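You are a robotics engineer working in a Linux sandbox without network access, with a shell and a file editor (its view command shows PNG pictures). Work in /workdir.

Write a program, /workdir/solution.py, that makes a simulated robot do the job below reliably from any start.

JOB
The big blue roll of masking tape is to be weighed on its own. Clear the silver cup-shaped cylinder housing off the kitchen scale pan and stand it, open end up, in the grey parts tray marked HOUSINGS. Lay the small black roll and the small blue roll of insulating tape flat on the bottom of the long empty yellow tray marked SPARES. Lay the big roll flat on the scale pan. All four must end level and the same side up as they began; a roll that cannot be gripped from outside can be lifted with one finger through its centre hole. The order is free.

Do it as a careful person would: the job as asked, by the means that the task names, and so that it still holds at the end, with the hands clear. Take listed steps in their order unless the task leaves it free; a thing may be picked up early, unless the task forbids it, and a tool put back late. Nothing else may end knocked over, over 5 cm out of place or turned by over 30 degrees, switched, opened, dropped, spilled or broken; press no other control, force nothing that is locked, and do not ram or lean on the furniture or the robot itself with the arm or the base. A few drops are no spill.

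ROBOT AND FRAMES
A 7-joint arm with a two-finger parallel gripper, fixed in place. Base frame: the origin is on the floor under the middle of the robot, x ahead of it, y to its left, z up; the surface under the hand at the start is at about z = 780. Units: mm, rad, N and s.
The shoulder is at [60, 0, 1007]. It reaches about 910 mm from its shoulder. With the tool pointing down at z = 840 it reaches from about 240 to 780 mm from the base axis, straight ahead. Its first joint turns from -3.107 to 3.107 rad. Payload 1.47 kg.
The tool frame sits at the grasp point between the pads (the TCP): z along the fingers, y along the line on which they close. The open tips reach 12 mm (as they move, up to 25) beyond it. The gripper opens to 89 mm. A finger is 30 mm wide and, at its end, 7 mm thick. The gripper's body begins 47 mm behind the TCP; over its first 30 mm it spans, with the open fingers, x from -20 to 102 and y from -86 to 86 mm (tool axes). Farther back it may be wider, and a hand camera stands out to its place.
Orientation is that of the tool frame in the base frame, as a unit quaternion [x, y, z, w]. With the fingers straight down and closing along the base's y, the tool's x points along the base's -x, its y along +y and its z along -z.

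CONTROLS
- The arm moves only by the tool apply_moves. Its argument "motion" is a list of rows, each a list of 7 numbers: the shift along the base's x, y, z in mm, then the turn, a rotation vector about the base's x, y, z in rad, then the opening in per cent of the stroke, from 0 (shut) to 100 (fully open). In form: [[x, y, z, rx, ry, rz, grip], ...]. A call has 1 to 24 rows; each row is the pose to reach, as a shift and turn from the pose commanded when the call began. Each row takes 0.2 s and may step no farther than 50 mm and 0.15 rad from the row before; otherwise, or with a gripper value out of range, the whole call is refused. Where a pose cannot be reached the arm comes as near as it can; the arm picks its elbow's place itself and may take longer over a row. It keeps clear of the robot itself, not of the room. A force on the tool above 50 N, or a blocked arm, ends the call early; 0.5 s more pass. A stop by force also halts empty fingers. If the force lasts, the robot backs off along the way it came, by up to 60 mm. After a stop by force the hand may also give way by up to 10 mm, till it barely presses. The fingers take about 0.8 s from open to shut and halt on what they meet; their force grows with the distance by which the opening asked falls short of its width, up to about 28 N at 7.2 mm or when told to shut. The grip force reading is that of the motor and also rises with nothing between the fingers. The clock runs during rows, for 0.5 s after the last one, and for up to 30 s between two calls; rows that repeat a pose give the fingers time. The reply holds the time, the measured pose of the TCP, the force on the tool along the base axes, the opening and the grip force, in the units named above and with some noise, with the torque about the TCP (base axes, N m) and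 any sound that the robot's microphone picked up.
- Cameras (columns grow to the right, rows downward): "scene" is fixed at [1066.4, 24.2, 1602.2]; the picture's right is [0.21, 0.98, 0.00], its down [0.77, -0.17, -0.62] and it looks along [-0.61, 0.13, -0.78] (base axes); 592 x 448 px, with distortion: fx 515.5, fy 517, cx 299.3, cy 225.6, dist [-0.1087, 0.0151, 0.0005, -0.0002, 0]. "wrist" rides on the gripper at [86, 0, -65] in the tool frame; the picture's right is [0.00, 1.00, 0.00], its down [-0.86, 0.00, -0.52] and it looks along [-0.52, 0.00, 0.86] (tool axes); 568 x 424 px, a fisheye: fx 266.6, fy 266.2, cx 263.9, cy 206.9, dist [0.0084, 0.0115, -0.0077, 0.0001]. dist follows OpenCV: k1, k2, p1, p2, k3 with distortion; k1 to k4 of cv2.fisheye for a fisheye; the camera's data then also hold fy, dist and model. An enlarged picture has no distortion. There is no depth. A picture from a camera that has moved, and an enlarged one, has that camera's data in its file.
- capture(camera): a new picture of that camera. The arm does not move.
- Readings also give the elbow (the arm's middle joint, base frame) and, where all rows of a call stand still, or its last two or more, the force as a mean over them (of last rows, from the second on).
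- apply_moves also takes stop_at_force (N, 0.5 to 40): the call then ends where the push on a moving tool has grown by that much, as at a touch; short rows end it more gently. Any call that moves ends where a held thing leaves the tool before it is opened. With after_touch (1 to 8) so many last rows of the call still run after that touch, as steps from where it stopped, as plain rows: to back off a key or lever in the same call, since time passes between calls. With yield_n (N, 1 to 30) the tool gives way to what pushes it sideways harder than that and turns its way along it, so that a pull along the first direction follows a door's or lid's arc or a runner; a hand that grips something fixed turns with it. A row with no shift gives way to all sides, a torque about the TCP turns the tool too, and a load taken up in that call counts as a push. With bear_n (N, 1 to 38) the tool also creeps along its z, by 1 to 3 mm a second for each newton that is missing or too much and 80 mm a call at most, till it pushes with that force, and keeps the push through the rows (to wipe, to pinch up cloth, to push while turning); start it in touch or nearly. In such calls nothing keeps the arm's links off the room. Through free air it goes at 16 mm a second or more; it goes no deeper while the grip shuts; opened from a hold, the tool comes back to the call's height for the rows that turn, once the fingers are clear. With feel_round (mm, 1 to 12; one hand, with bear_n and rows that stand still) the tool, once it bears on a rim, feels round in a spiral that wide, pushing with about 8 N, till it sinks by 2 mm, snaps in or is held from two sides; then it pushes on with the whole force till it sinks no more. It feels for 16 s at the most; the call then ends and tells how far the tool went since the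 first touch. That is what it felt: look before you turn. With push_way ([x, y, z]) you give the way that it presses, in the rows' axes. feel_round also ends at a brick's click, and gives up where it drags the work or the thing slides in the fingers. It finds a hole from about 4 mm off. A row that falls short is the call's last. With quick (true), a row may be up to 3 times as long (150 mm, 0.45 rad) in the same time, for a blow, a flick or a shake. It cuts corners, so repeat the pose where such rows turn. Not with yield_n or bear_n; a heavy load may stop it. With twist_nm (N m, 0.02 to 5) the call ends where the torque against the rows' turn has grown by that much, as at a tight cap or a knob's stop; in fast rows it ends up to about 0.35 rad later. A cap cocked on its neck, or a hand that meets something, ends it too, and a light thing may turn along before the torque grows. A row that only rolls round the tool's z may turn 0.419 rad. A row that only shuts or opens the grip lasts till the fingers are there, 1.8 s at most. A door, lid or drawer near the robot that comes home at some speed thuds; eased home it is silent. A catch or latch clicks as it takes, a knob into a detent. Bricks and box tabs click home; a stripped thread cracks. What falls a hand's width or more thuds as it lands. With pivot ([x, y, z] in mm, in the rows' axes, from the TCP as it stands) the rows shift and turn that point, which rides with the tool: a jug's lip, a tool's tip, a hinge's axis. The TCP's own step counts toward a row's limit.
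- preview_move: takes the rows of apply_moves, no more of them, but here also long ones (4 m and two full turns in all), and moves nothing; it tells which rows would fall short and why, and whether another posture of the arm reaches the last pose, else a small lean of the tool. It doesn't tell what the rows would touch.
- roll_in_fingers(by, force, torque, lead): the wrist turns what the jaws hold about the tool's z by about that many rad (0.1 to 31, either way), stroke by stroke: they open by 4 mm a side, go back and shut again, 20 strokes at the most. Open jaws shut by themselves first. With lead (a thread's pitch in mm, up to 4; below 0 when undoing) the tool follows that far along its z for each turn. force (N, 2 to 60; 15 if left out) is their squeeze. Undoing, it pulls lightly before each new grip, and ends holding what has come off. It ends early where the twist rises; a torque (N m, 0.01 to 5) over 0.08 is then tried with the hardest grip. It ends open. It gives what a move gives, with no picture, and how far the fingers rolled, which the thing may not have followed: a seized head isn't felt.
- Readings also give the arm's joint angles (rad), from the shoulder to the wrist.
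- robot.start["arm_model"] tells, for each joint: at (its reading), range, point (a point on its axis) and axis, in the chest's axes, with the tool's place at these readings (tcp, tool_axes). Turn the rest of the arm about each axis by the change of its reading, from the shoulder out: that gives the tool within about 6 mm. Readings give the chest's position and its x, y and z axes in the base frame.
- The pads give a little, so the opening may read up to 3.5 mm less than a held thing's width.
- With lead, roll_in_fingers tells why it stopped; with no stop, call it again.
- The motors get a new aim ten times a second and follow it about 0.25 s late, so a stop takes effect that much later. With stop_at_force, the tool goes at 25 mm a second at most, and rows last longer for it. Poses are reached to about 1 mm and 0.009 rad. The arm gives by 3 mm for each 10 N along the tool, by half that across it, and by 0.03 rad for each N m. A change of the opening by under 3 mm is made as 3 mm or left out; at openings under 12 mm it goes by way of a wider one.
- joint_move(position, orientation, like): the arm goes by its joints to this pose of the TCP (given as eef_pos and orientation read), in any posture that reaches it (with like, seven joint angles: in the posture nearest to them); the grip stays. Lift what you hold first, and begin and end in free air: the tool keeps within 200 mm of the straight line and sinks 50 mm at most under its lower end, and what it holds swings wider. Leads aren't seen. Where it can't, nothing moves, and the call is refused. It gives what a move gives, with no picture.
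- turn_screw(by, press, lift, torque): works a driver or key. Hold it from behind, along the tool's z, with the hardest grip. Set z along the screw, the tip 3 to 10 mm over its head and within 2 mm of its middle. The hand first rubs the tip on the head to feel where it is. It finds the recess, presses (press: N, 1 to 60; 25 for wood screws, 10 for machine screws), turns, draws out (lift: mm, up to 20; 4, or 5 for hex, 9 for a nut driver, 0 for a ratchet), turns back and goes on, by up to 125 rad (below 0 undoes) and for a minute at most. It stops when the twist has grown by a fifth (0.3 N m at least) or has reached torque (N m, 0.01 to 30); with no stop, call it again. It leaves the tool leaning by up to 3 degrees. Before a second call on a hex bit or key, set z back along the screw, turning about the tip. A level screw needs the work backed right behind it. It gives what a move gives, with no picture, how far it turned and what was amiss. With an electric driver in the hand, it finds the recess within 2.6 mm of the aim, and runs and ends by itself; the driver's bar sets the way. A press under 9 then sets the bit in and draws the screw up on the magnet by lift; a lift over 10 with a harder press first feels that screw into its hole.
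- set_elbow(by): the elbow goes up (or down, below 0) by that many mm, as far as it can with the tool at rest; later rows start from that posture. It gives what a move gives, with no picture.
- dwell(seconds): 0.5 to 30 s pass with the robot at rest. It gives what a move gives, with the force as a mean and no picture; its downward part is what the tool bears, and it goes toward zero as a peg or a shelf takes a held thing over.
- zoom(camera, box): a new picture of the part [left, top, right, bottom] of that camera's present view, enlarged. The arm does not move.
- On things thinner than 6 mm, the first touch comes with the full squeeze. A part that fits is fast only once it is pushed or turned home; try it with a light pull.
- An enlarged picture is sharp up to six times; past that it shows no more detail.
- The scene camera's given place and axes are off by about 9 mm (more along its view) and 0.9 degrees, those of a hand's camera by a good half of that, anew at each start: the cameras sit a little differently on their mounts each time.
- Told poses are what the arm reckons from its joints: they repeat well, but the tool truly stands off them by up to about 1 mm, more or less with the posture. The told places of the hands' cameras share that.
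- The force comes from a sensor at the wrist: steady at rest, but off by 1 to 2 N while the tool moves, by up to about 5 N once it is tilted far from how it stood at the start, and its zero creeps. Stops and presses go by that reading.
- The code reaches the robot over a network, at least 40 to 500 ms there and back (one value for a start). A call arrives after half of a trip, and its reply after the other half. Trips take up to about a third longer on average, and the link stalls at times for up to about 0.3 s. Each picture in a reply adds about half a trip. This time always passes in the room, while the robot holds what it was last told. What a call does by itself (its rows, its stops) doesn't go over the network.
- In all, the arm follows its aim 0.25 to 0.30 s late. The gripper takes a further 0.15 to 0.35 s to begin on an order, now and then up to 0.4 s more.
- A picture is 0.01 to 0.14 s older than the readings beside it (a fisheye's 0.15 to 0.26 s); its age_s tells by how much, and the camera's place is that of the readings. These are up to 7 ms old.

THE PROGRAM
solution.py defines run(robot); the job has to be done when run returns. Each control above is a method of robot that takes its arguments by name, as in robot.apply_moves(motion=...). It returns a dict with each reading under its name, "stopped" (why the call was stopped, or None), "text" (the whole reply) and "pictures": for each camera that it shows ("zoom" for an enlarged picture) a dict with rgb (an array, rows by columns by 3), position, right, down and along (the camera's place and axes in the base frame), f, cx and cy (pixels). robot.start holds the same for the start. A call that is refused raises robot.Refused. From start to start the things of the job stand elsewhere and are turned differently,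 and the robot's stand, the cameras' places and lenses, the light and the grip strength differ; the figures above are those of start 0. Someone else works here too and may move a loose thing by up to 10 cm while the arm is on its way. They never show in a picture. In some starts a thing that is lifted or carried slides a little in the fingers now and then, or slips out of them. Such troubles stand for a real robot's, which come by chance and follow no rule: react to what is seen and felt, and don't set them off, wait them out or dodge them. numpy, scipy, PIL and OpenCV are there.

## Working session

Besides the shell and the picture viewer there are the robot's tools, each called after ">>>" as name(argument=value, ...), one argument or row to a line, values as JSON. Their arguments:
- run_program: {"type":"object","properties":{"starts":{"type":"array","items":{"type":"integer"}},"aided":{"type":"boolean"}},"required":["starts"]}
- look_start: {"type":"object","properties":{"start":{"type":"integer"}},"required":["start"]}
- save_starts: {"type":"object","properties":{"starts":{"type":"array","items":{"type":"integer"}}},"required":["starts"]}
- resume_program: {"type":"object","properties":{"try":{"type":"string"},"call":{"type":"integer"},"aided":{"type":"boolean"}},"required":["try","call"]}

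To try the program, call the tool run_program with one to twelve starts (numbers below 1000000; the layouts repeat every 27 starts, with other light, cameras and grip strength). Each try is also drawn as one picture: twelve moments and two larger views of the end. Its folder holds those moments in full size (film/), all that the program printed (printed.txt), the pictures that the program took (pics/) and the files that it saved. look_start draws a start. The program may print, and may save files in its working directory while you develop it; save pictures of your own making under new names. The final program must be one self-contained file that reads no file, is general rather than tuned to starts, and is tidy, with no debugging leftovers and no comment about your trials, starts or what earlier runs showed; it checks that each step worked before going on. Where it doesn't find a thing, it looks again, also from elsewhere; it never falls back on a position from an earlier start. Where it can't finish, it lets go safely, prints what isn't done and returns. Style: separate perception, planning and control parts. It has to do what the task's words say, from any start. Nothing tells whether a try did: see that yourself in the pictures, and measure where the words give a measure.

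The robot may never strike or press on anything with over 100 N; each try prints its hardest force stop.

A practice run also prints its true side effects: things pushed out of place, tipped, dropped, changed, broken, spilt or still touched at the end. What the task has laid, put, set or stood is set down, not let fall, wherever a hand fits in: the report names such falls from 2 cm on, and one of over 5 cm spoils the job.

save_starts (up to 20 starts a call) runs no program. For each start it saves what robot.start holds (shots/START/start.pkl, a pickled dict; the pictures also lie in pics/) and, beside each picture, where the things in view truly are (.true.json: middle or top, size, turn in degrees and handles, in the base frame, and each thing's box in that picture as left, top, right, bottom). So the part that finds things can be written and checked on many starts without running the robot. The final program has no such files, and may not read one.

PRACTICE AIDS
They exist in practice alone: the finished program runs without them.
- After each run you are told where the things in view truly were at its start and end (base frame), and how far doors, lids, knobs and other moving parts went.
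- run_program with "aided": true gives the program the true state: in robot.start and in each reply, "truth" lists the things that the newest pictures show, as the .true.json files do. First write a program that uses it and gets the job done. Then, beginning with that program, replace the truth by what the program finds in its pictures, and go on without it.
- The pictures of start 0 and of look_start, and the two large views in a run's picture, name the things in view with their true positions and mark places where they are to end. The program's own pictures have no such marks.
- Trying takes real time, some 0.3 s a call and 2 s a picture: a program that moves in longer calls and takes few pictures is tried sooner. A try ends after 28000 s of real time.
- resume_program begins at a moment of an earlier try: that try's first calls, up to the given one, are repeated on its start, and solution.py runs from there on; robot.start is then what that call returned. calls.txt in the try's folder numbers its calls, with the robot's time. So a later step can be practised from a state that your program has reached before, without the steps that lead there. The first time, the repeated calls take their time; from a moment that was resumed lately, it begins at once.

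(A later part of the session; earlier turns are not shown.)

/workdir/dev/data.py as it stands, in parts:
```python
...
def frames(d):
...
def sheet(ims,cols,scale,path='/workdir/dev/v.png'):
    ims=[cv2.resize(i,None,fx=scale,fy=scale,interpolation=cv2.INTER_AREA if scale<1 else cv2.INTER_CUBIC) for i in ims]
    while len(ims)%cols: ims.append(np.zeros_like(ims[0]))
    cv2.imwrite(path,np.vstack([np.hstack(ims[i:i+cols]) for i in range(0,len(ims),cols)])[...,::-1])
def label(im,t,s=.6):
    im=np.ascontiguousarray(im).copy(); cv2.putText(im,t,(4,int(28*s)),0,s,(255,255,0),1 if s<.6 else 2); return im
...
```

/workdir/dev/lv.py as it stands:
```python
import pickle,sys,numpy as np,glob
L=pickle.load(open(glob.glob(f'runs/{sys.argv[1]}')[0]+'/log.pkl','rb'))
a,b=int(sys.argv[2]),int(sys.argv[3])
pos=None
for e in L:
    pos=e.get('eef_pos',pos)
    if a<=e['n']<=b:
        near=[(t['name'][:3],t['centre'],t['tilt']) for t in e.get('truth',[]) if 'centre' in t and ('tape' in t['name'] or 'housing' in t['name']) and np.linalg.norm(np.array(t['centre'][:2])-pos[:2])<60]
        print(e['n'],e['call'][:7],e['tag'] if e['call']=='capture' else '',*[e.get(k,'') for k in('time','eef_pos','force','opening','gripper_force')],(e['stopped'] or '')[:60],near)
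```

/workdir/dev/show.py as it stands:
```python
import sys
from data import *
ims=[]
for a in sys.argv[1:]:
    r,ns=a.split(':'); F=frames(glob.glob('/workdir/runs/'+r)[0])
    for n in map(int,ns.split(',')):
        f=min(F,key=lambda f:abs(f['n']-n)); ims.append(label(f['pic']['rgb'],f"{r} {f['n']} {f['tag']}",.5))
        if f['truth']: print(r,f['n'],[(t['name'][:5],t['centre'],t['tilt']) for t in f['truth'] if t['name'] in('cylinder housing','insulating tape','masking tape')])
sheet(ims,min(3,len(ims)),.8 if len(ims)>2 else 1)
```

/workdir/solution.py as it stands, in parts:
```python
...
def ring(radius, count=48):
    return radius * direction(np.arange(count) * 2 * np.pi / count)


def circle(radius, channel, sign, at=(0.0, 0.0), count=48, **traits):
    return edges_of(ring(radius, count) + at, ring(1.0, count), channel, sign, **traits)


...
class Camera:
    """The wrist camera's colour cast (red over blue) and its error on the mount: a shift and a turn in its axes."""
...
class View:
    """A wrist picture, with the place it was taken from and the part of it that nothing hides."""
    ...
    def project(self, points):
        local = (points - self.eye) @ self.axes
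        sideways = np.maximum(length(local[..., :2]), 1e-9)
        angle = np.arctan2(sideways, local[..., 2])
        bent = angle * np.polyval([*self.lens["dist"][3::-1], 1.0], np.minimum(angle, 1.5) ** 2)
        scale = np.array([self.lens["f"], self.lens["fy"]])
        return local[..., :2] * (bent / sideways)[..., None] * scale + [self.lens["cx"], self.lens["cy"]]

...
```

```bash
cd /workdir; python3 dev/lv.py 014_start112 114 156 | grep -v dwell | cut -c1-150; ls runs/014_start112/film; cd dev; python3 show.py 014_start112:119,122,125,128,132,137
```

```text
114 apply_m  208.4 [497.3, 205.4, 853.8] [-0.2, 0.2, -1.0] 19.5 27.7  []
115 apply_m  211.4 [498.2, 205.6, 835.3] [0.2, -0.1, 0.2] 19.5 27.8 stopped in row 11: the force on the tool changed by as much  []
116 apply_m  212.9 [498.2, 205.6, 835.3] [0.1, -0.2, 0.0] 29.1 0.0  []
117 apply_m  214.4 [497.2, 205.4, 874.6] [-0.1, -0.2, 0.0] 29.1 0.0  []
119 capture None       []
120 apply_m  219.0 [452.5, -141.6, 930.1] [-0.1, 0.1, 0.2] 88.8 0.2  []
122 capture locate SPARES tray       []
123 apply_m  225.0 [520.0, 399.6, 874.2] [0.4, -0.4, 0.0] 81.9 0.0  []
125 capture _hover small blue roll       []
126 apply_m  228.0 [516.1, 396.3, 875.2] [0.0, -0.2, 0.0] 81.9 0.1  []
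128 capture _hover small blue roll       []
129 apply_m  231.0 [516.0, 396.3, 875.2] [0.0, -0.1, 0.0] 81.9 0.0  []
130 apply_m  235.7 [516.2, 395.7, 802.5] [-0.2, 0.1, -0.1] 81.9 0.1  []
132 capture _grip_outside small blue roll       []
133 apply_m  239.6 [516.2, 395.7, 803.0] [-0.2, 0.2, 0.0] 61.1 27.4  []
134 apply_m  241.5 [516.1, 395.2, 843.1] [0.1, 0.1, -0.5] 61.1 28.0  []
136 capture _see_hold        []
137 apply_m  248.4 [465.2, 20.9, 844.1] [0.3, 0.2, -0.5] 61.1 27.9  []
138 apply_m  250.9 [443.6, -136.1, 844.1] [-0.2, 0.2, 0.1] 61.1 27.5  []
140 capture _see_hold        []
141 apply_m  255.0 [443.6, -137.8, 844.3] [0.0, 0.0, -0.2] 61.1 27.3  []
142 apply_m  259.7 [444.0, -138.0, 807.1] [0.2, -0.2, 0.5] 61.1 28.5 stopped in row 19: the force on the tool changed by as much  []
143 apply_m  261.3 [444.0, -138.0, 807.1] [-0.1, 0.3, 0.0] 70.1 0.1  []
144 apply_m  263.1 [444.1, -137.2, 875.4] [0.4, -0.3, -0.2] 70.1 0.0  []
146 capture None       []
147 apply_m  267.6 [453.7, -141.2, 929.7] [-0.2, 0.1, 0.1] 88.8 0.0  []
149 capture locate SPARES tray       []
150 apply_m  272.6 [689.9, 20.7, 930.1] [-0.1, 0.1, 0.2] 88.8 0.0  []
152 capture locate HOUSINGS tray       []
153 apply_m  277.3 [535.0, 136.8, 929.9] [0.1, 0.2, 0.1] 88.8 0.1  []
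155 capture locate scale       []
156 apply_m  281.4 [535.7, 138.0, 929.8] [0.0, 0.0, 0.2] 88.8 0.1  []
00_0s.png
01_20s.png
02_46s.png
03_65s.png
04_82s.png
05_110s.png
06_134s.png
07_168s.png
08_200s.png
09_237s.png
10_294s.png
11_330s.png
```

View /workdir/dev/v.png

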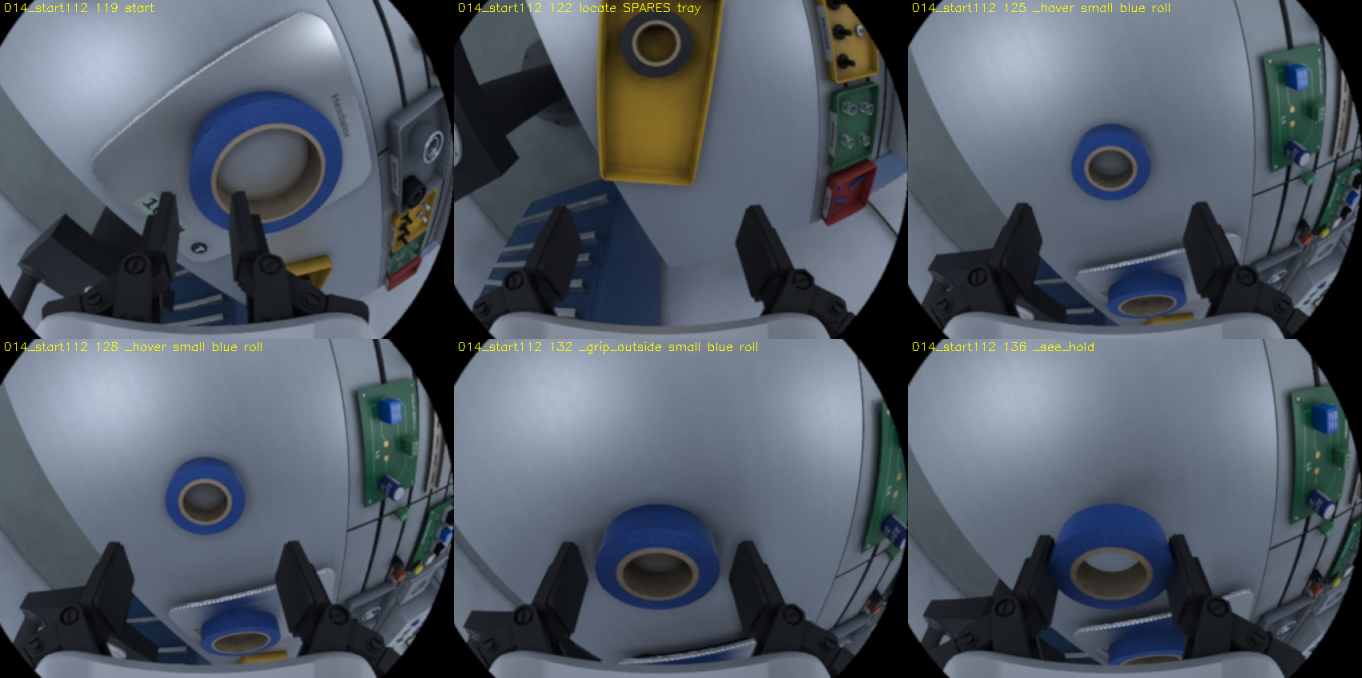

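```bash
cd /workdir/dev; python3 - <<'E'
import sys,re; sys.path.insert(0,'/workdir')
from data import *
import solution as S
ims=[]
for r in ('014_start112','015_start112'):
    d='/workdir/runs/'+r; F=frames(d)
    m=eval(re.search(r'calibrate : (.*)',open(d+'/notes.txt').read()).group(1))
    cam=S.Camera(S.View(F[0]['pic'],F[0]['reading'],S.Camera()).room_warmth,np.r_[m[0],np.radians(m[1])])
    for f in [f for f in F if f['tag']=='_hover small blue roll'][-1:]+[f for f in F if f['tag']=='_see_hold '][6:8]:
        v=S.View(f['pic'],f['reading'],cam); im=f['pic']['rgb'].copy()
        for x,c in ((536.2,(0,255,0)),(490,(255,0,0))):
            for p in v.project(np.c_[S.ring(56)+[x,180],np.full(48,823.)]): cv2.circle(im,tuple(int(round(a)) for a in p),1,c,-1)
        ims.append(label(im,f"{r} {f['n']}",.5))
sheet(ims,3,.9)
E
cd ..; python3 dev/lv.py 015_start112 128 140 | grep apply | cut -c1-220
```

```text
129 apply_m  231.7 [515.8, 394.1, 875.2] [0.0, 0.1, -0.1] 82.4 0.1  [('ins', [516.0, 397.0, 789.0], 0)]
130 apply_m  237.1 [514.6, 395.0, 801.9] [-0.2, 0.5, 0.0] 82.4 0.0  [('ins', [516.0, 397.0, 789.0], 0)]
133 apply_m  241.1 [514.7, 395.0, 802.1] [-0.3, 0.4, 0.1] 61.1 27.7  [('ins', [515.0, 397.0, 790.0], 0)]
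134 apply_m  242.9 [515.0, 395.2, 843.1] [0.1, 0.2, -0.1] 61.1 27.6  [('ins', [515.0, 397.0, 831.0], 0)]
137 apply_m  249.9 [463.8, 19.9, 843.9] [0.3, -0.4, -0.1] 61.1 27.4  [('ins', [466.0, 21.0, 831.0], 0)]
138 apply_m  252.3 [442.6, -137.8, 844.1] [0.2, 0.0, -0.5] 61.1 27.8  [('ins', [445.0, -138.0, 832.0], 0)]
```

View /workdir/dev/v.png

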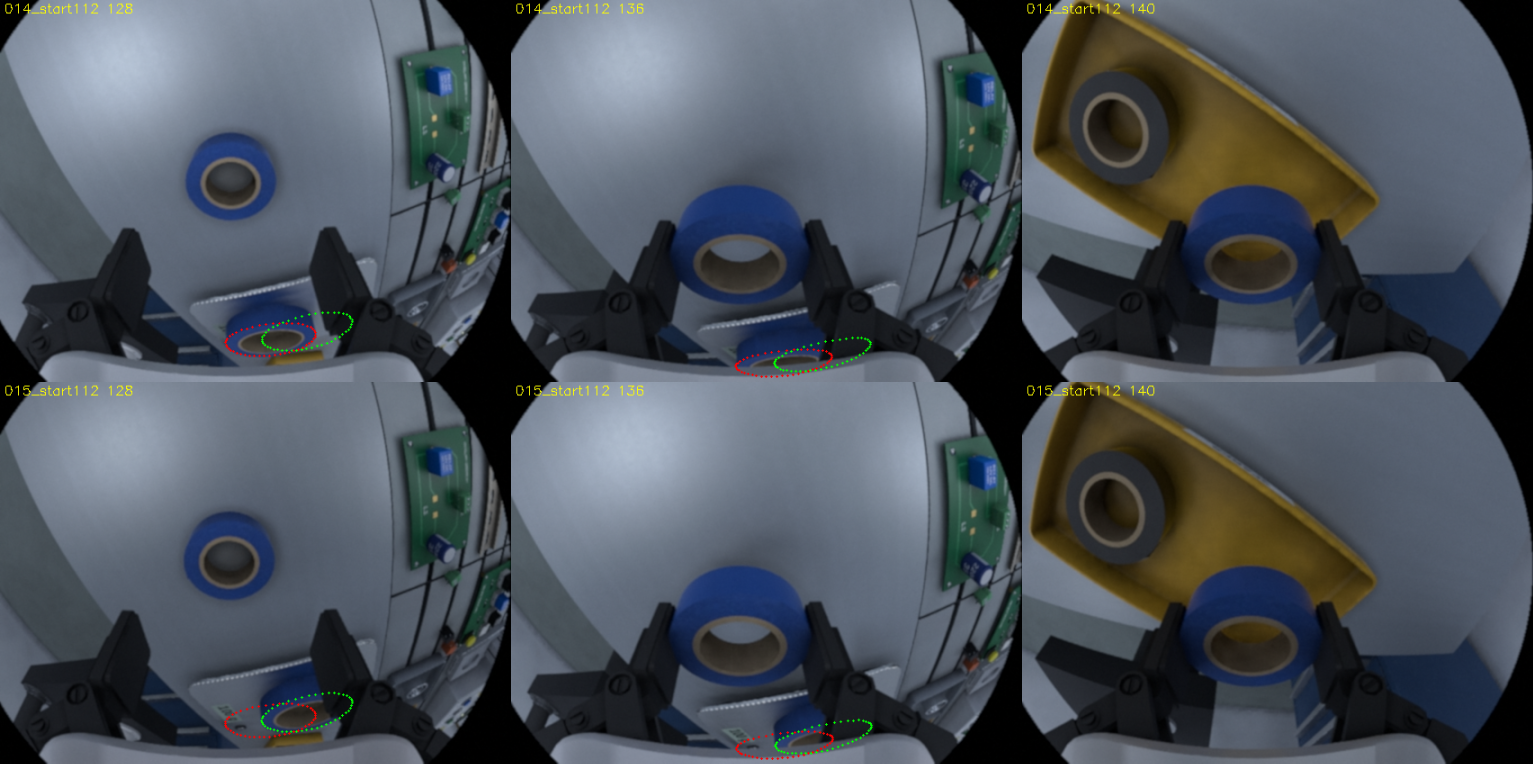

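```bash
cd /workdir && ls && cat build.sh && wc -l src/* && cat src/a_model.py
```

```text
bak
build.sh
dev
pics
runs
shots
solution.py
src
start0
#!/bin/bash
cd /workdir
cat src/a_model.py src/b_perception.py src/c_planning.py src/d_control.py src/e_job.py > solution.py
if [ "$1" = dev ]; then cat dev/dbg_tail.py $2 dev/log_tail.py >> solution.py; fi
python3 -c "import ast;ast.parse(open('/workdir/solution.py').read())"; python3 -m pyflakes solution.py 2>/dev/null; wc -l solution.py
  242 src/a_model.py
  496 src/b_perception.py
  234 src/c_planning.py
  111 src/d_control.py
  337 src/e_job.py
 1420 total
"""Clear a kitchen scale, put the loose things in their trays and lay the big tape roll on the pan.

Parts: model (sizes and poses), perception (wrist pictures to poses), planning (grips, places and
routes), control (arm moves) and the job, which ties them together. Units: mm, rad, N.
"""
from contextlib import suppress
from copy import copy
from dataclasses import dataclass, field, replace
from itertools import product

import cv2
import numpy as np
from scipy import fft
from scipy.optimize import least_squares, minimize
from scipy.spatial.transform import Rotation

# ======================================================================================= model

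BENCH = 780.0
SHOULDER = np.array([60.0, 0.0, 1007.0])
STROKE = 88.8
PAD_HALF = 15.5  # half a finger's width
UP = np.array([0.0, 0.0, 1.0])


@dataclass(frozen=True)
class RoundKind:
    name: str
    radius: float
    hole: float
    height: float

    @property
    def grip_width(self):
        """What the fingers shut on: the whole thing if they can span it, else its wall."""
        return 2 * self.radius if 2 * self.radius < STROKE else self.radius - np.sqrt(self.hole ** 2 - PAD_HALF ** 2)


@dataclass(frozen=True)
class BoxKind:
    """A tray or the scale: half sizes, and heights of the rim and of what things stand on."""
    name: str
    half: tuple
    height: float
    floor: float


BIG = RoundKind("big blue roll", 56.0, 38.1, 25.0)
BLUE = RoundKind("small blue roll", 31.0, 17.5, 19.0)
BLACK = RoundKind("small black roll", 31.0, 17.5, 19.0)
HOUSING = RoundKind("silver housing", 20.0, 16.8, 25.0)
DARK_HOUSING = RoundKind("black housing", 20.0, 16.8, 25.0)
BUTTON = RoundKind("tare button", 9.0, 0.0, 4.0)
SCALE = BoxKind("scale", (110.0, 85.0), 18.0, 18.0)
SPARES = BoxKind("SPARES tray", (100.0, 52.0), 24.0, 3.0)
HOUSINGS = BoxKind("HOUSINGS tray", (73.0, 50.0), 22.0, 3.0)
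TRAY_WALL = 4.0
PAN_MIDDLE, PAN_HALF = np.array([18.0, 0.0]), np.array([70.0, 73.0])  # in the scale's axes
BUTTON_PLACE = np.array([-86.0, -55.0])
FREE_BEHIND_SCALE = 295.0  # from its middle
STEEP = 0.75  # a thing that is tilted more than this has toppled
GOALS = {HOUSING: HOUSINGS, BLACK: SPARES, BLUE: SPARES, BIG: SCALE}


def direction(angle):
    return np.stack([np.cos(angle), np.sin(angle)], axis=-1)


def turned(points, angle):
    c, s = np.cos(angle), np.sin(angle)
    return np.asarray(points) @ np.array([[c, s], [-s, c]])


def wrap(angle):
    return (angle + np.pi) % (2 * np.pi) - np.pi


def length(vectors):
    return np.linalg.norm(vectors, axis=-1)


def azimuth(point):
    return np.arctan2(point[..., 1] - SHOULDER[1], point[..., 0] - SHOULDER[0])


def tip_reach(opening):
    """How far the finger tips stand beyond the TCP; they swing forward as they close."""
    return float(np.interp(opening, [0, 13, 27, 44, 62, 76, STROKE], [24.6, 25.1, 24.9, 23.4, 20.3, 16.6, 12.0]))


@dataclass
class Round:
    """A roll or a housing: its middle and the way its axis points."""
    kind: RoundKind
    middle: np.ndarray
    axis: np.ndarray = field(default_factory=UP.copy)

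    @property
    def xy(self):
        return self.middle[:2]

    @property
    def tilt(self):
        return float(np.arccos(np.clip(self.axis[2], -1, 1)))

    @property
    def half_height(self):
        return self.kind.height / 2 * abs(np.cos(self.tilt)) + self.kind.radius * np.sin(self.tilt)

    @property
    def top(self):
        return self.middle[2] + self.half_height

    @property
    def foot(self):
        return self.middle[2] - self.half_height

    def gap(self, points):
        return length(points - self.xy) - self.kind.radius


@dataclass
class Box:
    """A tray or the scale, standing on the bench."""
    kind: BoxKind
    xy: np.ndarray
    yaw: float
    tilt = 0.0

    @property
    def top(self):
        return BENCH + self.kind.height

    @property
    def floor(self):
        return BENCH + self.kind.floor

    def to_own(self, points):
        return turned(points - self.xy, -self.yaw)

    def to_base(self, points):
        return turned(points, self.yaw) + self.xy

    def outside(self, points):
        """Distance from the outline; below 0 inside it."""
        beyond = np.abs(self.to_own(points)) - self.kind.half
        return length(np.maximum(beyond, 0)) + np.minimum(beyond.max(axis=-1), 0)

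    def gap(self, points):
        """Distance from what is solid: a tray's walls, or the scale's whole body."""
        outside = self.outside(points)
        return outside if self.kind is SCALE else np.maximum(outside, -outside - TRAY_WALL)


@dataclass
class Pose:
    """A tool pose. heading: the side on which the camera stands; lean: the fingers' slant away from it."""
    position: np.ndarray
    heading: float
    lean: float = 0.0

    @property
    def rotation(self):
        return Rotation.from_euler("ZXY", [self.heading, np.pi, -self.lean])

    @property
    def twist(self):
        """About the angle of the arm's last joint."""
        return azimuth(self.position) - self.heading

    def at_height(self, z):
        return replace(self, position=np.array([*self.position[:2], z]))

    def shifted(self, by):
        return replace(self, position=self.position + by)

    def turn_from(self, other):
        return np.hypot(self.heading - other.heading, self.lean - other.lean)

    def toward(self, other, part):
        return Pose(*(own + part * (far - own) for own, far in zip(vars(self).values(), vars(other).values())))


@dataclass
class Hold:
    """How a thing sits between the fingers: its middle and its axis in the tool's axes."""
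    kind: RoundKind
    middle: np.ndarray
    axis: np.ndarray

    @classmethod
    def of(cls, thing, pose):
        return cls(thing.kind, *pose.rotation.inv().apply([thing.middle - pose.position, thing.axis]))

    def thing(self, pose):
        return Round(self.kind, pose.position + pose.rotation.apply(self.middle), pose.rotation.apply(self.axis))

    @property
    def levelling(self):
        """The lean of the tool at which the thing is most nearly level."""
        return np.arctan2(-self.axis[0], -self.axis[2])

    @property
    def depth(self):
        """How far the finger tips reach down past the thing's top."""
        return self.kind.height / 2 + (self.middle - [0, 0, tip_reach(self.kind.grip_width)]) @ self.axis


class World(dict):
    """Each thing as it was last seen, by its kind."""

    back = 765.0  # tall equipment may stand beyond this x

    def rounds(self, but=None):
        return [thing for thing in self.values() if isinstance(thing, Round) and thing.kind is not but]

    def floor_at(self, xy):
        return max((box.floor for box in self.values() if isinstance(box, Box) and box.outside(xy) < 0), default=BENCH)

    def obstacles(self, but):
        things = [thing for thing in self.values() if thing.kind is not but]
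        if SCALE in self:
            things.append(Round(BUTTON, np.array([*self[SCALE].to_base(BUTTON_PLACE), self[SCALE].top + BUTTON.height / 2])))
        return things

    def is_done(self, kind):
        thing, goal = self.get(kind), self.get(GOALS[kind])
        if thing is None or goal is None or thing.tilt > 0.08 or abs(thing.middle[2] - kind.height / 2 - goal.floor) > 5:
            return False
        if goal.kind is SCALE:
            return bool(np.all(np.abs(goal.to_own(thing.xy) - PAN_MIDDLE) < PAN_HALF - kind.radius - 2))
        return bool(goal.outside(thing.xy) < -kind.radius)


class Setback(Exception):
    """A step did not work out; the job looks at the bench again and goes on from what it sees."""


class NotFound(Setback):
    """A search of the whole bench did not show the thing."""
```

```bash
cd /workdir && cat src/b_perception.py
```

```text
# ================================================================================== perception

LIGHT, WARMTH, GREEN = range(3)
CHANNELS = np.array([[1 / 3, 1 / 3, 1 / 3], [0.5, 0.0, -0.5], [-1.0, 2.0, -1.0]], np.float32)
FAINT_SLOPE, CLEAR_SLOPE = 1.5, 7.0  # grey levels a pixel
CORE = 3.0
DISPLAY_PLACE, DISPLAY_HALF = np.array([-86.0, 0.0]), (12.0, 30.0)


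@dataclass
class Edges:
    """Edge points on a thing's top face, in its own axes.

    sign: whether the channel rises (1) or falls (-1) along the normal, or may do either (0).
    far_only: the edge shows only where its normal points away from the camera.
    rise: its height over the face.
    """
    points: np.ndarray
    normals: np.ndarray
    channel: np.ndarray
    sign: np.ndarray
    far_only: np.ndarray
    rise: np.ndarray

    def __add__(self, other):
        return Edges(*(np.concatenate(pair) for pair in zip(vars(self).values(), vars(other).values())))

    def __getitem__(self, which):
        return Edges(*(column[which] for column in vars(self).values()))

    def __len__(self):
        return len(self.points)


def edges_of(points, normals, channel, sign, far_only=False, rise=0.0):
    return Edges(points, normals, *(np.full(len(points), value) for value in (channel, sign, far_only, rise)))


def ring(radius, count=48):
    return radius * direction(np.arange(count) * 2 * np.pi / count)


def circle(radius, channel, sign, at=(0.0, 0.0), count=48, **traits):
    return edges_of(ring(radius, count) + at, ring(1.0, count), channel, sign, **traits)


def rectangle(half, corner, channel, sign, at=(0.0, 0.0), spacing=5.0, **traits):
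    points, normals = [], []
    for quarter in range(4):
        normal, along = direction(quarter * np.pi / 2), direction((quarter + 1) * np.pi / 2)
        run = half[(quarter + 1) % 2] - corner
        for offset in np.linspace(-run, run, int(2 * run / spacing) + 1):
            points.append(normal * half[quarter % 2] + along * offset + at)
            normals.append(normal)
    return edges_of(np.array(points), np.array(normals), channel, sign, **traits)


def roll_edges(kind, channel):
    """The card core's two edges and the tape's outline."""
    return (circle(kind.hole + CORE, channel, -1, count=96) + circle(kind.hole, LIGHT, 1, far_only=True)
            + circle(kind.radius, channel, 1, far_only=True))


PATTERNS = {
    BIG: roll_edges(BIG, WARMTH),
    BLUE: roll_edges(BLUE, WARMTH),
    BLACK: roll_edges(BLACK, LIGHT),
    HOUSING: (circle(HOUSING.hole, LIGHT, 1, count=72) + circle(19.8, LIGHT, 0, count=24)
              + circle(12.2, LIGHT, -1, count=24, rise=-1.5) + circle(10.0, LIGHT, 1, count=24, rise=-1.5)),
    DARK_HOUSING: (circle(DARK_HOUSING.hole, LIGHT, 1) + circle(DARK_HOUSING.radius, LIGHT, 1, far_only=True)
                   + circle(11.9, LIGHT, -1, count=36, rise=-1.5) + circle(8.4, LIGHT, 1, count=24, rise=-1.5)),
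    SCALE: (rectangle((109.0, 84.0), 20, LIGHT, 0, spacing=8.0)
            + rectangle(DISPLAY_HALF, 2, GREEN, -1, at=DISPLAY_PLACE, spacing=2.5)
            + circle(8.8, LIGHT, 1, at=BUTTON_PLACE, count=32, rise=1.5)),
    SPARES: rectangle(SPARES.half, 8, WARMTH, -1, far_only=True) + rectangle((97.0, 49.0), 8, LIGHT, 1),
    HOUSINGS: rectangle(HOUSINGS.half, 8, LIGHT, 0, spacing=8.0) + rectangle((70.0, 47.2), 7, LIGHT, 1, spacing=3.0),
}


@dataclass
class Patch:
    """Points on a top face, with the ranges of their red over blue and their lightness, both against the room's."""
    points: np.ndarray
    warmth: tuple = (0.0, np.inf)
    lightness: tuple = (0.0, np.inf)


def inset(kind, by):
    return rectangle(np.subtract(kind.half, by), 5, LIGHT, 0).points


BLUISH, GREYISH = (0.0, 0.72), (0.72, 1.24)
COLOURS = {
    BIG: [Patch(ring(50.0), BLUISH)],
    BLUE: [Patch(ring(26.0), BLUISH), Patch(ring(19.0), warmth=(0.8, 2.5))],
    BLACK: [Patch(ring(26.0), GREYISH, lightness=(0.0, 0.95)), Patch(ring(19.0), warmth=(1.2, 2.5))],
    HOUSING: [Patch(ring(18.3), GREYISH, lightness=(0.7, np.inf)), Patch(ring(5.0), warmth=(0.0, 1.3)),
              Patch(ring(26.0), warmth=(0.6, np.inf))],
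    DARK_HOUSING: [Patch(ring(18.3), GREYISH, lightness=(0.0, 0.65)), Patch(ring(5.0), lightness=(0.0, 0.25))],
    SCALE: [Patch(inset(SCALE, 20), GREYISH, lightness=(0.65, np.inf))],
    SPARES: [Patch(inset(SPARES, 10), warmth=(1.7, np.inf))],
    HOUSINGS: [Patch(inset(HOUSINGS, 10), GREYISH, lightness=(0.15, 0.8))],
}


@dataclass
class Face:
    """The plane of a thing's top: its middle and its axes, as columns."""
    origin: np.ndarray
    axes: np.ndarray

    def place(self, points, rise=0.0):
        return self.origin + points @ self.axes[:, :2].T + np.multiply.outer(rise, self.axes[:, 2])

    def meet(self, eye, rays, rise=0.0):
        """Where rays from the eye meet the face, in its own axes."""
        normal = self.axes[:, 2]
        hits = eye + rays * (((self.origin - eye) @ normal + rise) / (rays @ normal))[..., None]
        return (hits - self.origin) @ self.axes[:, :2]

    def nudged(self, change):
        return Face(self.origin + change[:3], Rotation.from_rotvec(change[3:]).as_matrix() @ self.axes)


def warmth_and_lightness(colours):
    return np.median((colours[:, 0] + 2) / (colours[:, 2] + 2)), np.median(colours.mean(axis=1))


@dataclass
class Camera:
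    """The wrist camera's colour cast (red over blue) and its error on the mount: a shift and a turn in its axes."""
    cast: float = 1.0
    mount: np.ndarray = field(default_factory=lambda: np.zeros(6))


class View:
    """A wrist picture, with the place it was taken from and the part of it that nothing hides."""

    def __init__(self, picture, reading, camera):
        self.lens, self.cast = picture, camera.cast
        self.rgb = picture["rgb"].astype(np.float32)
        self.channels = cv2.GaussianBlur(self.rgb, (0, 0), 0.7) @ CHANNELS.T
        self.told_axes = np.column_stack([picture["right"], picture["down"], picture["along"]])
        self.set_mount(camera.mount)
        self.clear = np.ones(self.rgb.shape[:2], np.uint8)
        self._hide_gripper(reading)
        self.room_warmth, self.room_lightness = warmth_and_lightness(self.rgb[self.clear > 0])

    def set_mount(self, mount):
        self.eye = self.lens["position"] + self.told_axes @ mount[:3]
        self.axes = self.told_axes @ Rotation.from_rotvec(mount[3:]).as_matrix()

    def project(self, points):
        local = (points - self.eye) @ self.axes
        sideways = np.maximum(length(local[..., :2]), 1e-9)
        angle = np.arctan2(sideways, local[..., 2])
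        bent = angle * np.polyval([*self.lens["dist"][3::-1], 1.0], np.minimum(angle, 1.5) ** 2)
        scale = np.array([self.lens["f"], self.lens["fy"]])
        return local[..., :2] * (bent / sideways)[..., None] * scale + [self.lens["cx"], self.lens["cy"]]

    def sample(self, image, points):
        pixels = self.project(points).astype(np.float32).reshape(len(points), -1, 2)
        return cv2.remap(image, pixels, None, cv2.INTER_LINEAR).reshape(points.shape[:-1] + image.shape[2:])

    def sees(self, points):
        return self.sample(self.clear, points) > 0

    def squareness(self, thing):
        """1 where a round thing's top is seen square on, 0 where it is seen edge on."""
        to_eye = self.eye - face_of(thing).origin
        return thing.axis @ to_eye / length(to_eye)

    def faces(self, thing):
        return self.squareness(thing) > 0.45

    def shows_colour(self, face, patch):
        places = face.place(patch.points)
        colours = self.sample(self.rgb, places)[self.sees(places)]
        if not len(colours):
            return False
        glare = colours[:, 2] > 245
        colours[glare, 0] = colours[glare, 2] * self.cast
        warmth, lightness = warmth_and_lightness(colours)
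        return (patch.warmth[0] < warmth / self.cast < patch.warmth[1]
                and patch.lightness[0] <= lightness / self.room_lightness < patch.lightness[1])

    def pixel_size(self, point):
        return length(point - self.eye) / self.lens["f"]

    def without(self, rounds):
        """The same view, with these round things blanked out."""
        view = copy(self)
        view.clear = self.clear.copy()
        for thing in rounds:
            rim = face_of(thing).place(ring(thing.kind.radius))
            view._hide(np.concatenate([rim, rim - thing.axis * thing.kind.height]))
        return view

    def _hide(self, points):
        hull = cv2.convexHull(np.round(self.project(points)).astype(np.int32))
        cv2.fillConvexPoly(self.clear, hull, 0)
        cv2.polylines(self.clear, [hull], True, 0, thickness=7)

    def _hide_gripper(self, reading):
        rows, columns = np.indices(self.clear.shape)
        self.clear[np.hypot(columns - self.lens["cx"], rows - self.lens["cy"]) > 1.11 * self.lens["f"]] = 0
        cv2.rectangle(self.clear, (0, 0), self.clear.shape[::-1], 0, thickness=7)
        pad, tip = reading["opening"] / 2, tip_reach(reading["opening"])
        blocks = [(PAD_HALF, (pad, pad + 7.5), (tip - 40, tip)), (8, (pad + 7, pad + 14.5), (tip - 40, tip - 8)),
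                  (14, (pad + 2, pad + 20), (tip - 60, tip - 41)), (12, (pad + 2, pad + 42), (tip - 75, tip - 55)),
                  (20, (0, 55), (-60, -45))]
        tool = Rotation.from_quat(reading["orientation"])
        for half, across, along in blocks:
            for side in (1, -1):
                corners = [(x, side * y, z) for x in (-half, half) for y in across for z in along]
                self._hide(tool.apply(corners) + reading["eef_pos"])


def face_of(thing):
    if isinstance(thing, Box):
        return Face(np.array([*thing.xy, thing.top]), Rotation.from_euler("z", thing.yaw).as_matrix())
    return Face(thing.middle + thing.axis * thing.kind.height / 2, Rotation.align_vectors(thing.axis, UP)[0].as_matrix())


def thing_at(kind, face):
    if isinstance(kind, BoxKind):
        return Box(kind, face.origin[:2], np.arctan2(face.axes[1, 0], face.axes[0, 0]))
    return Round(kind, face.origin - face.axes[:, 2] * kind.height / 2, face.axes[:, 2])


@dataclass
class Trace:
    """The edges of a pattern that were found in a view, as rays in the camera's axes."""
    view: View
    edges: Edges
    rays: np.ndarray
    strength: np.ndarray
    looked_for: int

    def misses(self, face):
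        found = face.meet(self.view.eye, self.rays @ self.view.axes.T, self.edges.rise)
        return ((found - self.edges.points) * self.edges.normals).sum(axis=1)


def trace_edges(view, edges, face, reach):
    """Look along each edge's normal, up to reach mm either way, for the step that belongs there."""
    places = face.place(edges.points)
    away = ((places - view.eye) * (edges.normals @ face.axes[:, :2].T)).sum(axis=1) > 0
    edges = edges[view.sees(places) & (away | ~edges.far_only)]
    if not len(edges):
        return Trace(view, edges, np.zeros((0, 3)), np.zeros(0), 0)
    step = view.pixel_size(face.origin) / 3
    offsets = step * np.arange(-np.ceil(reach / step) - 3, np.ceil(reach / step) + 4)
    lines = face.place(edges.points[:, None] + offsets[:, None] * edges.normals[:, None], edges.rise[:, None])
    each = np.arange(len(edges))
    values = view.sample(view.channels, lines)[each, :, edges.channel]
    slopes, offsets = (values[:, 4:] - values[:, :-4]) * 0.75, offsets[2:-2]
    slopes = np.where(edges.sign[:, None] == 0, np.abs(slopes), slopes * edges.sign[:, None])
    inner = slopes[:, 1:-1]
    peaks = (inner > slopes[:, :-2]) & (inner >= slopes[:, 2:]) & (inner > FAINT_SLOPE) & view.sees(lines)[:, 3:-3]
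    best = 1 + np.argmax(peaks * np.sqrt(np.abs(inner)) * np.exp(-(offsets[1:-1] / reach) ** 2), axis=1)
    before, peak, after = (slopes[each, best + shift] for shift in (-1, 0, 1))
    offset = offsets[best] + step * (before - after) / (2 * np.minimum(before - 2 * peak + after, -1e-6))
    found = peaks.any(axis=1)
    rays = (face.place(edges.points + offset[:, None] * edges.normals, edges.rise) - view.eye) @ view.axes
    return Trace(view, edges[found], rays[found], (peak / np.hypot(peak, CLEAR_SLOPE))[found], len(edges))


@dataclass
class Fit:
    """quality: the share of the edges in view that lie where they should; shown: the share in view."""
    face: Face
    trace: Trace
    quality: float
    shown: float


SLIDE, SLIDE_AND_TURN, SLIDE_AND_RISE, ANY_WAY = [0, 1], [0, 1, 5], [0, 1, 2], [0, 1, 2, 3, 4]


def fit_face(view, kind, face, freedoms):
    """Move the face, in the given freedoms, till the kind's pattern lies on the picture's edges."""
    edges = PATTERNS[kind]
    basis = np.diag([1, 1, 1, *[1 / length(edges.points).max()] * 3])[freedoms]
    pixel = view.pixel_size(face.origin)
    for reach in (2.5 + pixel, 1.0 + pixel, 2 * pixel):
        trace = trace_edges(view, edges, face, reach)
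        if len(trace.edges) < 20:
            return Fit(face, trace, 0.0, 0.0)
        change = least_squares(lambda x: np.r_[trace.misses(face.nudged(x @ basis)), 0.03 * x], np.zeros(len(basis)),
                               loss="soft_l1", f_scale=0.5 * pixel, max_nfev=15).x
        face = face.nudged(change @ basis)
    agreement = np.exp(-0.5 * (trace.misses(face) / (0.3 + 0.5 * pixel)) ** 2)
    return Fit(face, trace, agreement @ trace.strength / trace.looked_for, view.sees(face.place(edges.points)).mean())


class TopView:
    """The directions of a picture's edges, redrawn on a level plane, for matching patterns against."""

    def __init__(self, view, middle, half, cell):
        self.view, self.cell, self.face = view, cell, Face(middle, np.eye(3))
        count = fft.next_fast_len(int(2 * half / cell))
        ticks = cell * (np.arange(count) - count // 2)
        self.grid = np.stack(np.meshgrid(ticks, ticks), axis=-1)
        sampled = view.sample(np.dstack([view.channels, view.clear]), self.face.place(self.grid))
        smooth = cv2.GaussianBlur(sampled[..., :3], (0, 0), 0.7)
        slope = np.gradient(smooth, axis=1) + 1j * np.gradient(smooth, axis=0)
        slope = np.moveaxis(slope / np.hypot(np.abs(slope), CLEAR_SLOPE) * sampled[..., 3:], -1, 0)
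        self.spectra = {True: fft.fft2(slope), False: fft.fft2(slope ** 2)}

    def match(self, edges, axes):
        """How well the edges fit, from 0 to 1, with their middle at each cell and their face turned to the axes."""
        face, eye = Face(self.face.origin, axes), self.view.eye
        spots, beside = (self.face.meet(eye, face.place(points, edges.rise) - eye)
                         for points in (edges.points, edges.points + turned(edges.normals, np.pi / 2)))
        normals = (beside - spots) @ [-1j, 1] / length(beside - spots)
        weights = np.where(edges.sign == 0, normals ** 2, normals * edges.sign)
        columns, rows = np.round(spots / self.cell).astype(int).T % len(self.grid)
        spectrum = 0
        for channel, signed in set(zip(edges.channel, edges.sign != 0)):
            own = (edges.channel == channel) & ((edges.sign != 0) == signed)
            kernel = np.zeros(self.grid.shape[:2], np.complex64)
            np.add.at(kernel, (rows[own], columns[own]), weights[own])
            spectrum += self.spectra[signed][channel] * fft.fft2(kernel).conj()
        return fft.ifft2(spectrum).real / len(edges)


def likely_faces(view, kind, around, within, tops, turns, count=8):
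    """The best matches of the kind's pattern near a place, over the given heights of its top and turns."""
    edges = PATTERNS[kind]
    extent = length(edges.points).max()
    matches = []
    for top in tops:
        top_view = TopView(view, np.array([*around, top]), within + 1.3 * extent, np.clip(extent / 40, 1.0, 1.6))
        near = length(top_view.grid) <= within
        for axes in turns:
            score = top_view.match(edges, axes)
            peaks = near & (score > 0.12) & (score == cv2.dilate(score, np.ones((5, 5))))
            matches += [(value, Face(top_view.face.place(spot), axes)) for value, spot in zip(score[peaks], top_view.grid[peaks])]
    chosen = []
    for _, face in sorted(matches, key=lambda match: -match[0]):
        if all(length(face.place(edges.points) - other.place(edges.points)).max() > 6 for other in chosen):
            chosen.append(face)
            if len(chosen) == count:
                break
    return chosen


def best_fit(view, kind, faces, freedoms, quality, shown):
    """The best fit from these first guesses that is good enough, enough in view and of the right colours."""
    fits = [fit_face(view, kind, face, freedoms) for face in faces]
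    fits = [fit for fit in fits if fit.quality >= quality and fit.shown >= shown
            and all(view.shows_colour(fit.face, patch) for patch in COLOURS[kind])]
    return max(fits, key=lambda fit: fit.quality * np.sqrt(fit.shown), default=None)


def turns_about(axis, angles):
    return list(Rotation.from_rotvec(np.outer(angles, axis)).as_matrix())


LEVEL = [np.eye(3)]
TILTED = LEVEL + [turn for way in ring(1.0, 10) for turn in turns_about([*way, 0], (0.3, 0.6, 0.9))]
LEAST_QUALITY, SURE_QUALITY = 0.42, 0.65
LEAST_OUTLINE, MIDDLING_ROUGHNESS = 0.29, 0.045


def find_box(view, kind, around, within, shown=0.75):
    turns = turns_about(UP, np.radians(np.arange(0, 360 if kind is SCALE else 180, 3)))
    faces = likely_faces(view, kind, around, within, [BENCH + kind.height], turns, count=12)
    return best_fit(view, kind, faces, SLIDE_AND_TURN, LEAST_QUALITY, shown)


def find_box_again(view, box, within):
    """A box of which only a part is in view: where it was, unless it fits clearly better somewhere else."""
    same = best_fit(view, box.kind, [face_of(box)], SLIDE_AND_TURN, 0.3, 0.25)
    other = find_box(view, box.kind, box.xy, within, shown=0.4)
    return other if same is None or (other and other.quality > same.quality + 0.1) else same


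def find_level_round(view, kind, around, within):
    tops = BENCH + kind.height + np.array([1.5, SCALE.floor])
    return best_fit(view, kind, likely_faces(view, kind, around, within, tops, LEVEL), SLIDE_AND_RISE, LEAST_QUALITY, 0.6)


def find_flat_round(view, kind, around, within, floor_at):
    """A round thing that lies flat on the floor that floor_at gives for its place."""
    fit = find_level_round(view, kind, around, within)
    if fit is None:
        return None
    ray = fit.face.origin - view.eye
    stretch = (floor_at(fit.face.origin[:2]) + kind.height - view.eye[2]) / ray[2]
    flat = fit_face(view, kind, Face(view.eye + stretch * ray, np.eye(3)), SLIDE)
    lies_flat = abs(stretch - 1) < 0.03 and flat.quality > 0.8 * fit_face(view, kind, fit.face, ANY_WAY).quality
    return flat if lies_flat else None


def find_propped_round(view, kind, around, within):
    """A round thing that leans or lies on something else."""
    faces = likely_faces(view, kind, around, within, BENCH + kind.height + np.arange(3, 50, 10), TILTED)
    return best_fit(view, kind, faces, ANY_WAY, LEAST_QUALITY + 0.1, 0.6)


def find(view, kind, around, within, floor_at):
    if isinstance(kind, BoxKind):
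        return find_box(view, kind, around, within)
    flat = find_flat_round(view, kind, around, within, floor_at)
    if flat and flat.quality > SURE_QUALITY:
        return flat
    propped = find_propped_round(view, kind, around, within)
    return propped if flat is None or (propped and flat.quality < 0.8 * propped.quality) else flat


def find_between_fingers(view, expected, pose):
    """The thing near where it is expected, allowing for a slide along the fingers and a swivel between them."""
    face = face_of(expected)
    turns = [turn @ face.axes for turn in turns_about(pose.rotation.apply([0, 1, 0]), np.linspace(-0.6, 0.6, 9))]
    faces = likely_faces(view, expected.kind, face.origin[:2], 20, face.origin[2] + np.arange(-20, 9, 4), turns, count=4)
    return best_fit(view, expected.kind, [face, *faces], ANY_WAY, 0.35, 0.35)


class Outline:
    """The directions of a picture's edges, for rating a round thing's outline from any side."""

    def __init__(self, view, blur):
        rows, columns = np.gradient(view.channels[..., LIGHT])
        lines = (columns + 1j * rows) ** 2 / (columns ** 2 + rows ** 2 + (2 * FAINT_SLOPE) ** 2) * view.clear
        self.view, self.lines = view, cv2.GaussianBlur(np.dstack([lines.real, lines.imag]), (0, 0), blur)

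    def rate(self, kind, middles, axis):
        """For each middle, how well the thing's two rims and two sides lie on edges, up to 1."""
        to_eye = self.view.eye - middles
        spokes = face_of(Round(kind, np.zeros(3), axis)).axes[:, :2].dot(ring(1.0, 16).T).T
        ends = np.repeat([1, -1], len(spokes))[:, None] * axis
        spokes = np.concatenate([spokes, spokes])
        shown = (to_eye @ spokes.T > kind.radius) | (to_eye @ ends.T > kind.height / 2)
        rims = self._agreement(middles[:, None] + spokes * kind.radius + ends * kind.height / 2, np.cross(axis, spokes))
        across = np.cross(to_eye, axis)
        across *= kind.radius / length(across)[:, None]
        sides = np.stack([middles + side * across + part * kind.height * axis for side in (1, -1) for part in (-0.3, 0, 0.3)], axis=1)
        return 0.7 * np.average(rims, axis=1, weights=shown) + 0.3 * self._agreement(sides, axis).mean(axis=1)

    def _agreement(self, points, tangents):
        way = (self.view.project(points + tangents) - self.view.project(points)) @ [1, 1j]
        return (self.view.sample(self.lines, points) @ [1, 1j] * -(way.conj() / np.maximum(abs(way), 1e-6)) ** 2).real


def axis_of(heading, tilt):
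    return np.array([*np.sin(tilt) * direction(heading), np.cos(tilt)])


def roughness(views, thing):
    """How much the lightness varies across the thing's top in the views that show it. A closed end is plain."""
    line = face_of(thing).origin + 3 * UP + np.outer(np.linspace(-0.85, 0.85, 21) * thing.kind.hole, np.cross(thing.axis, UP))
    steps = [np.abs(np.diff(np.log(view.sample(view.channels, line)[:, LIGHT] + 8))).mean() for view in views]
    weights = [max(view.squareness(thing), 0) ** 3 * view.sees(line).all() for view in views]
    return np.average([*steps, MIDDLING_ROUGHNESS], weights=[*weights, 0.002])


def find_toppled_round(views, kind, around, within):
    """A round thing that lies on its side or nearly so, from views all around it."""
    def rate(outlines, middles, heading, tilt):
        return np.mean([outline.rate(kind, middles, axis_of(heading, tilt)) for outline in outlines], axis=0)

    blurred, sharp = ([Outline(view, blur) for view in views] for blur in (2.5, 0.8))
    grid = np.array([(x, y, 0.0) for x, y in product(np.arange(-within, within, 4.5), repeat=2) if np.hypot(x, y) < within])
    guesses = []
    for turn in [*product(np.radians(range(0, 360, 20)), [1.0]), *product(np.radians(range(0, 180, 20)), [np.pi / 2])]:
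        middles = grid + [*around, BENCH + 1 + Round(kind, np.zeros(3), axis_of(*turn)).half_height]
        rates = rate(blurred, middles, *turn)
        guesses.append((rates.max(), [*middles[rates.argmax()], *turn]))
    steps = np.r_[np.zeros((1, 5)), np.diag([2.0, 2.0, 2.0, 0.15, 0.15])]
    best = min((minimize(lambda x: -rate(sharp, x[None, :3], *x[3:])[0], guess, method="Nelder-Mead",
                         options={"initial_simplex": guess + steps, "xatol": 0.1, "fatol": 1e-3})
                for _, guess in sorted(guesses)[-8:]), key=lambda result: result.fun)
    if -best.fun < LEAST_OUTLINE:
        return None
    ways_round = [Round(kind, best.x[:3], sign * axis_of(*best.x[3:])) for sign in (1, -1)]
    return max((thing for thing in ways_round if thing.tilt < 2.0), key=lambda thing: roughness(views, thing))


MOUNT_SPREAD = np.array([4.0, 4.0, 8.0, 0.008, 0.008, 0.008])


def fit_mount(fits, top):
    """The camera's mount error that makes several views agree on one level round face, and how far they still differ."""
    def misses(unknowns):
        for fit in fits:
            fit.trace.view.set_mount(unknowns[:6] * MOUNT_SPREAD)
        face = Face(np.array([*unknowns[6:], top]), np.eye(3))
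        return np.concatenate([fit.trace.misses(face) for fit in fits])

    start = np.r_[np.zeros(6), fits[0].face.origin[:2]]
    sound = np.abs(np.concatenate([fit.trace.misses(fit.face) for fit in fits])) < 1.0
    unknowns = least_squares(lambda x: np.r_[misses(x)[sound] / 3.0, x[:6]], start).x
    return unknowns[:6] * MOUNT_SPREAD, np.std(misses(unknowns)[sound])
```

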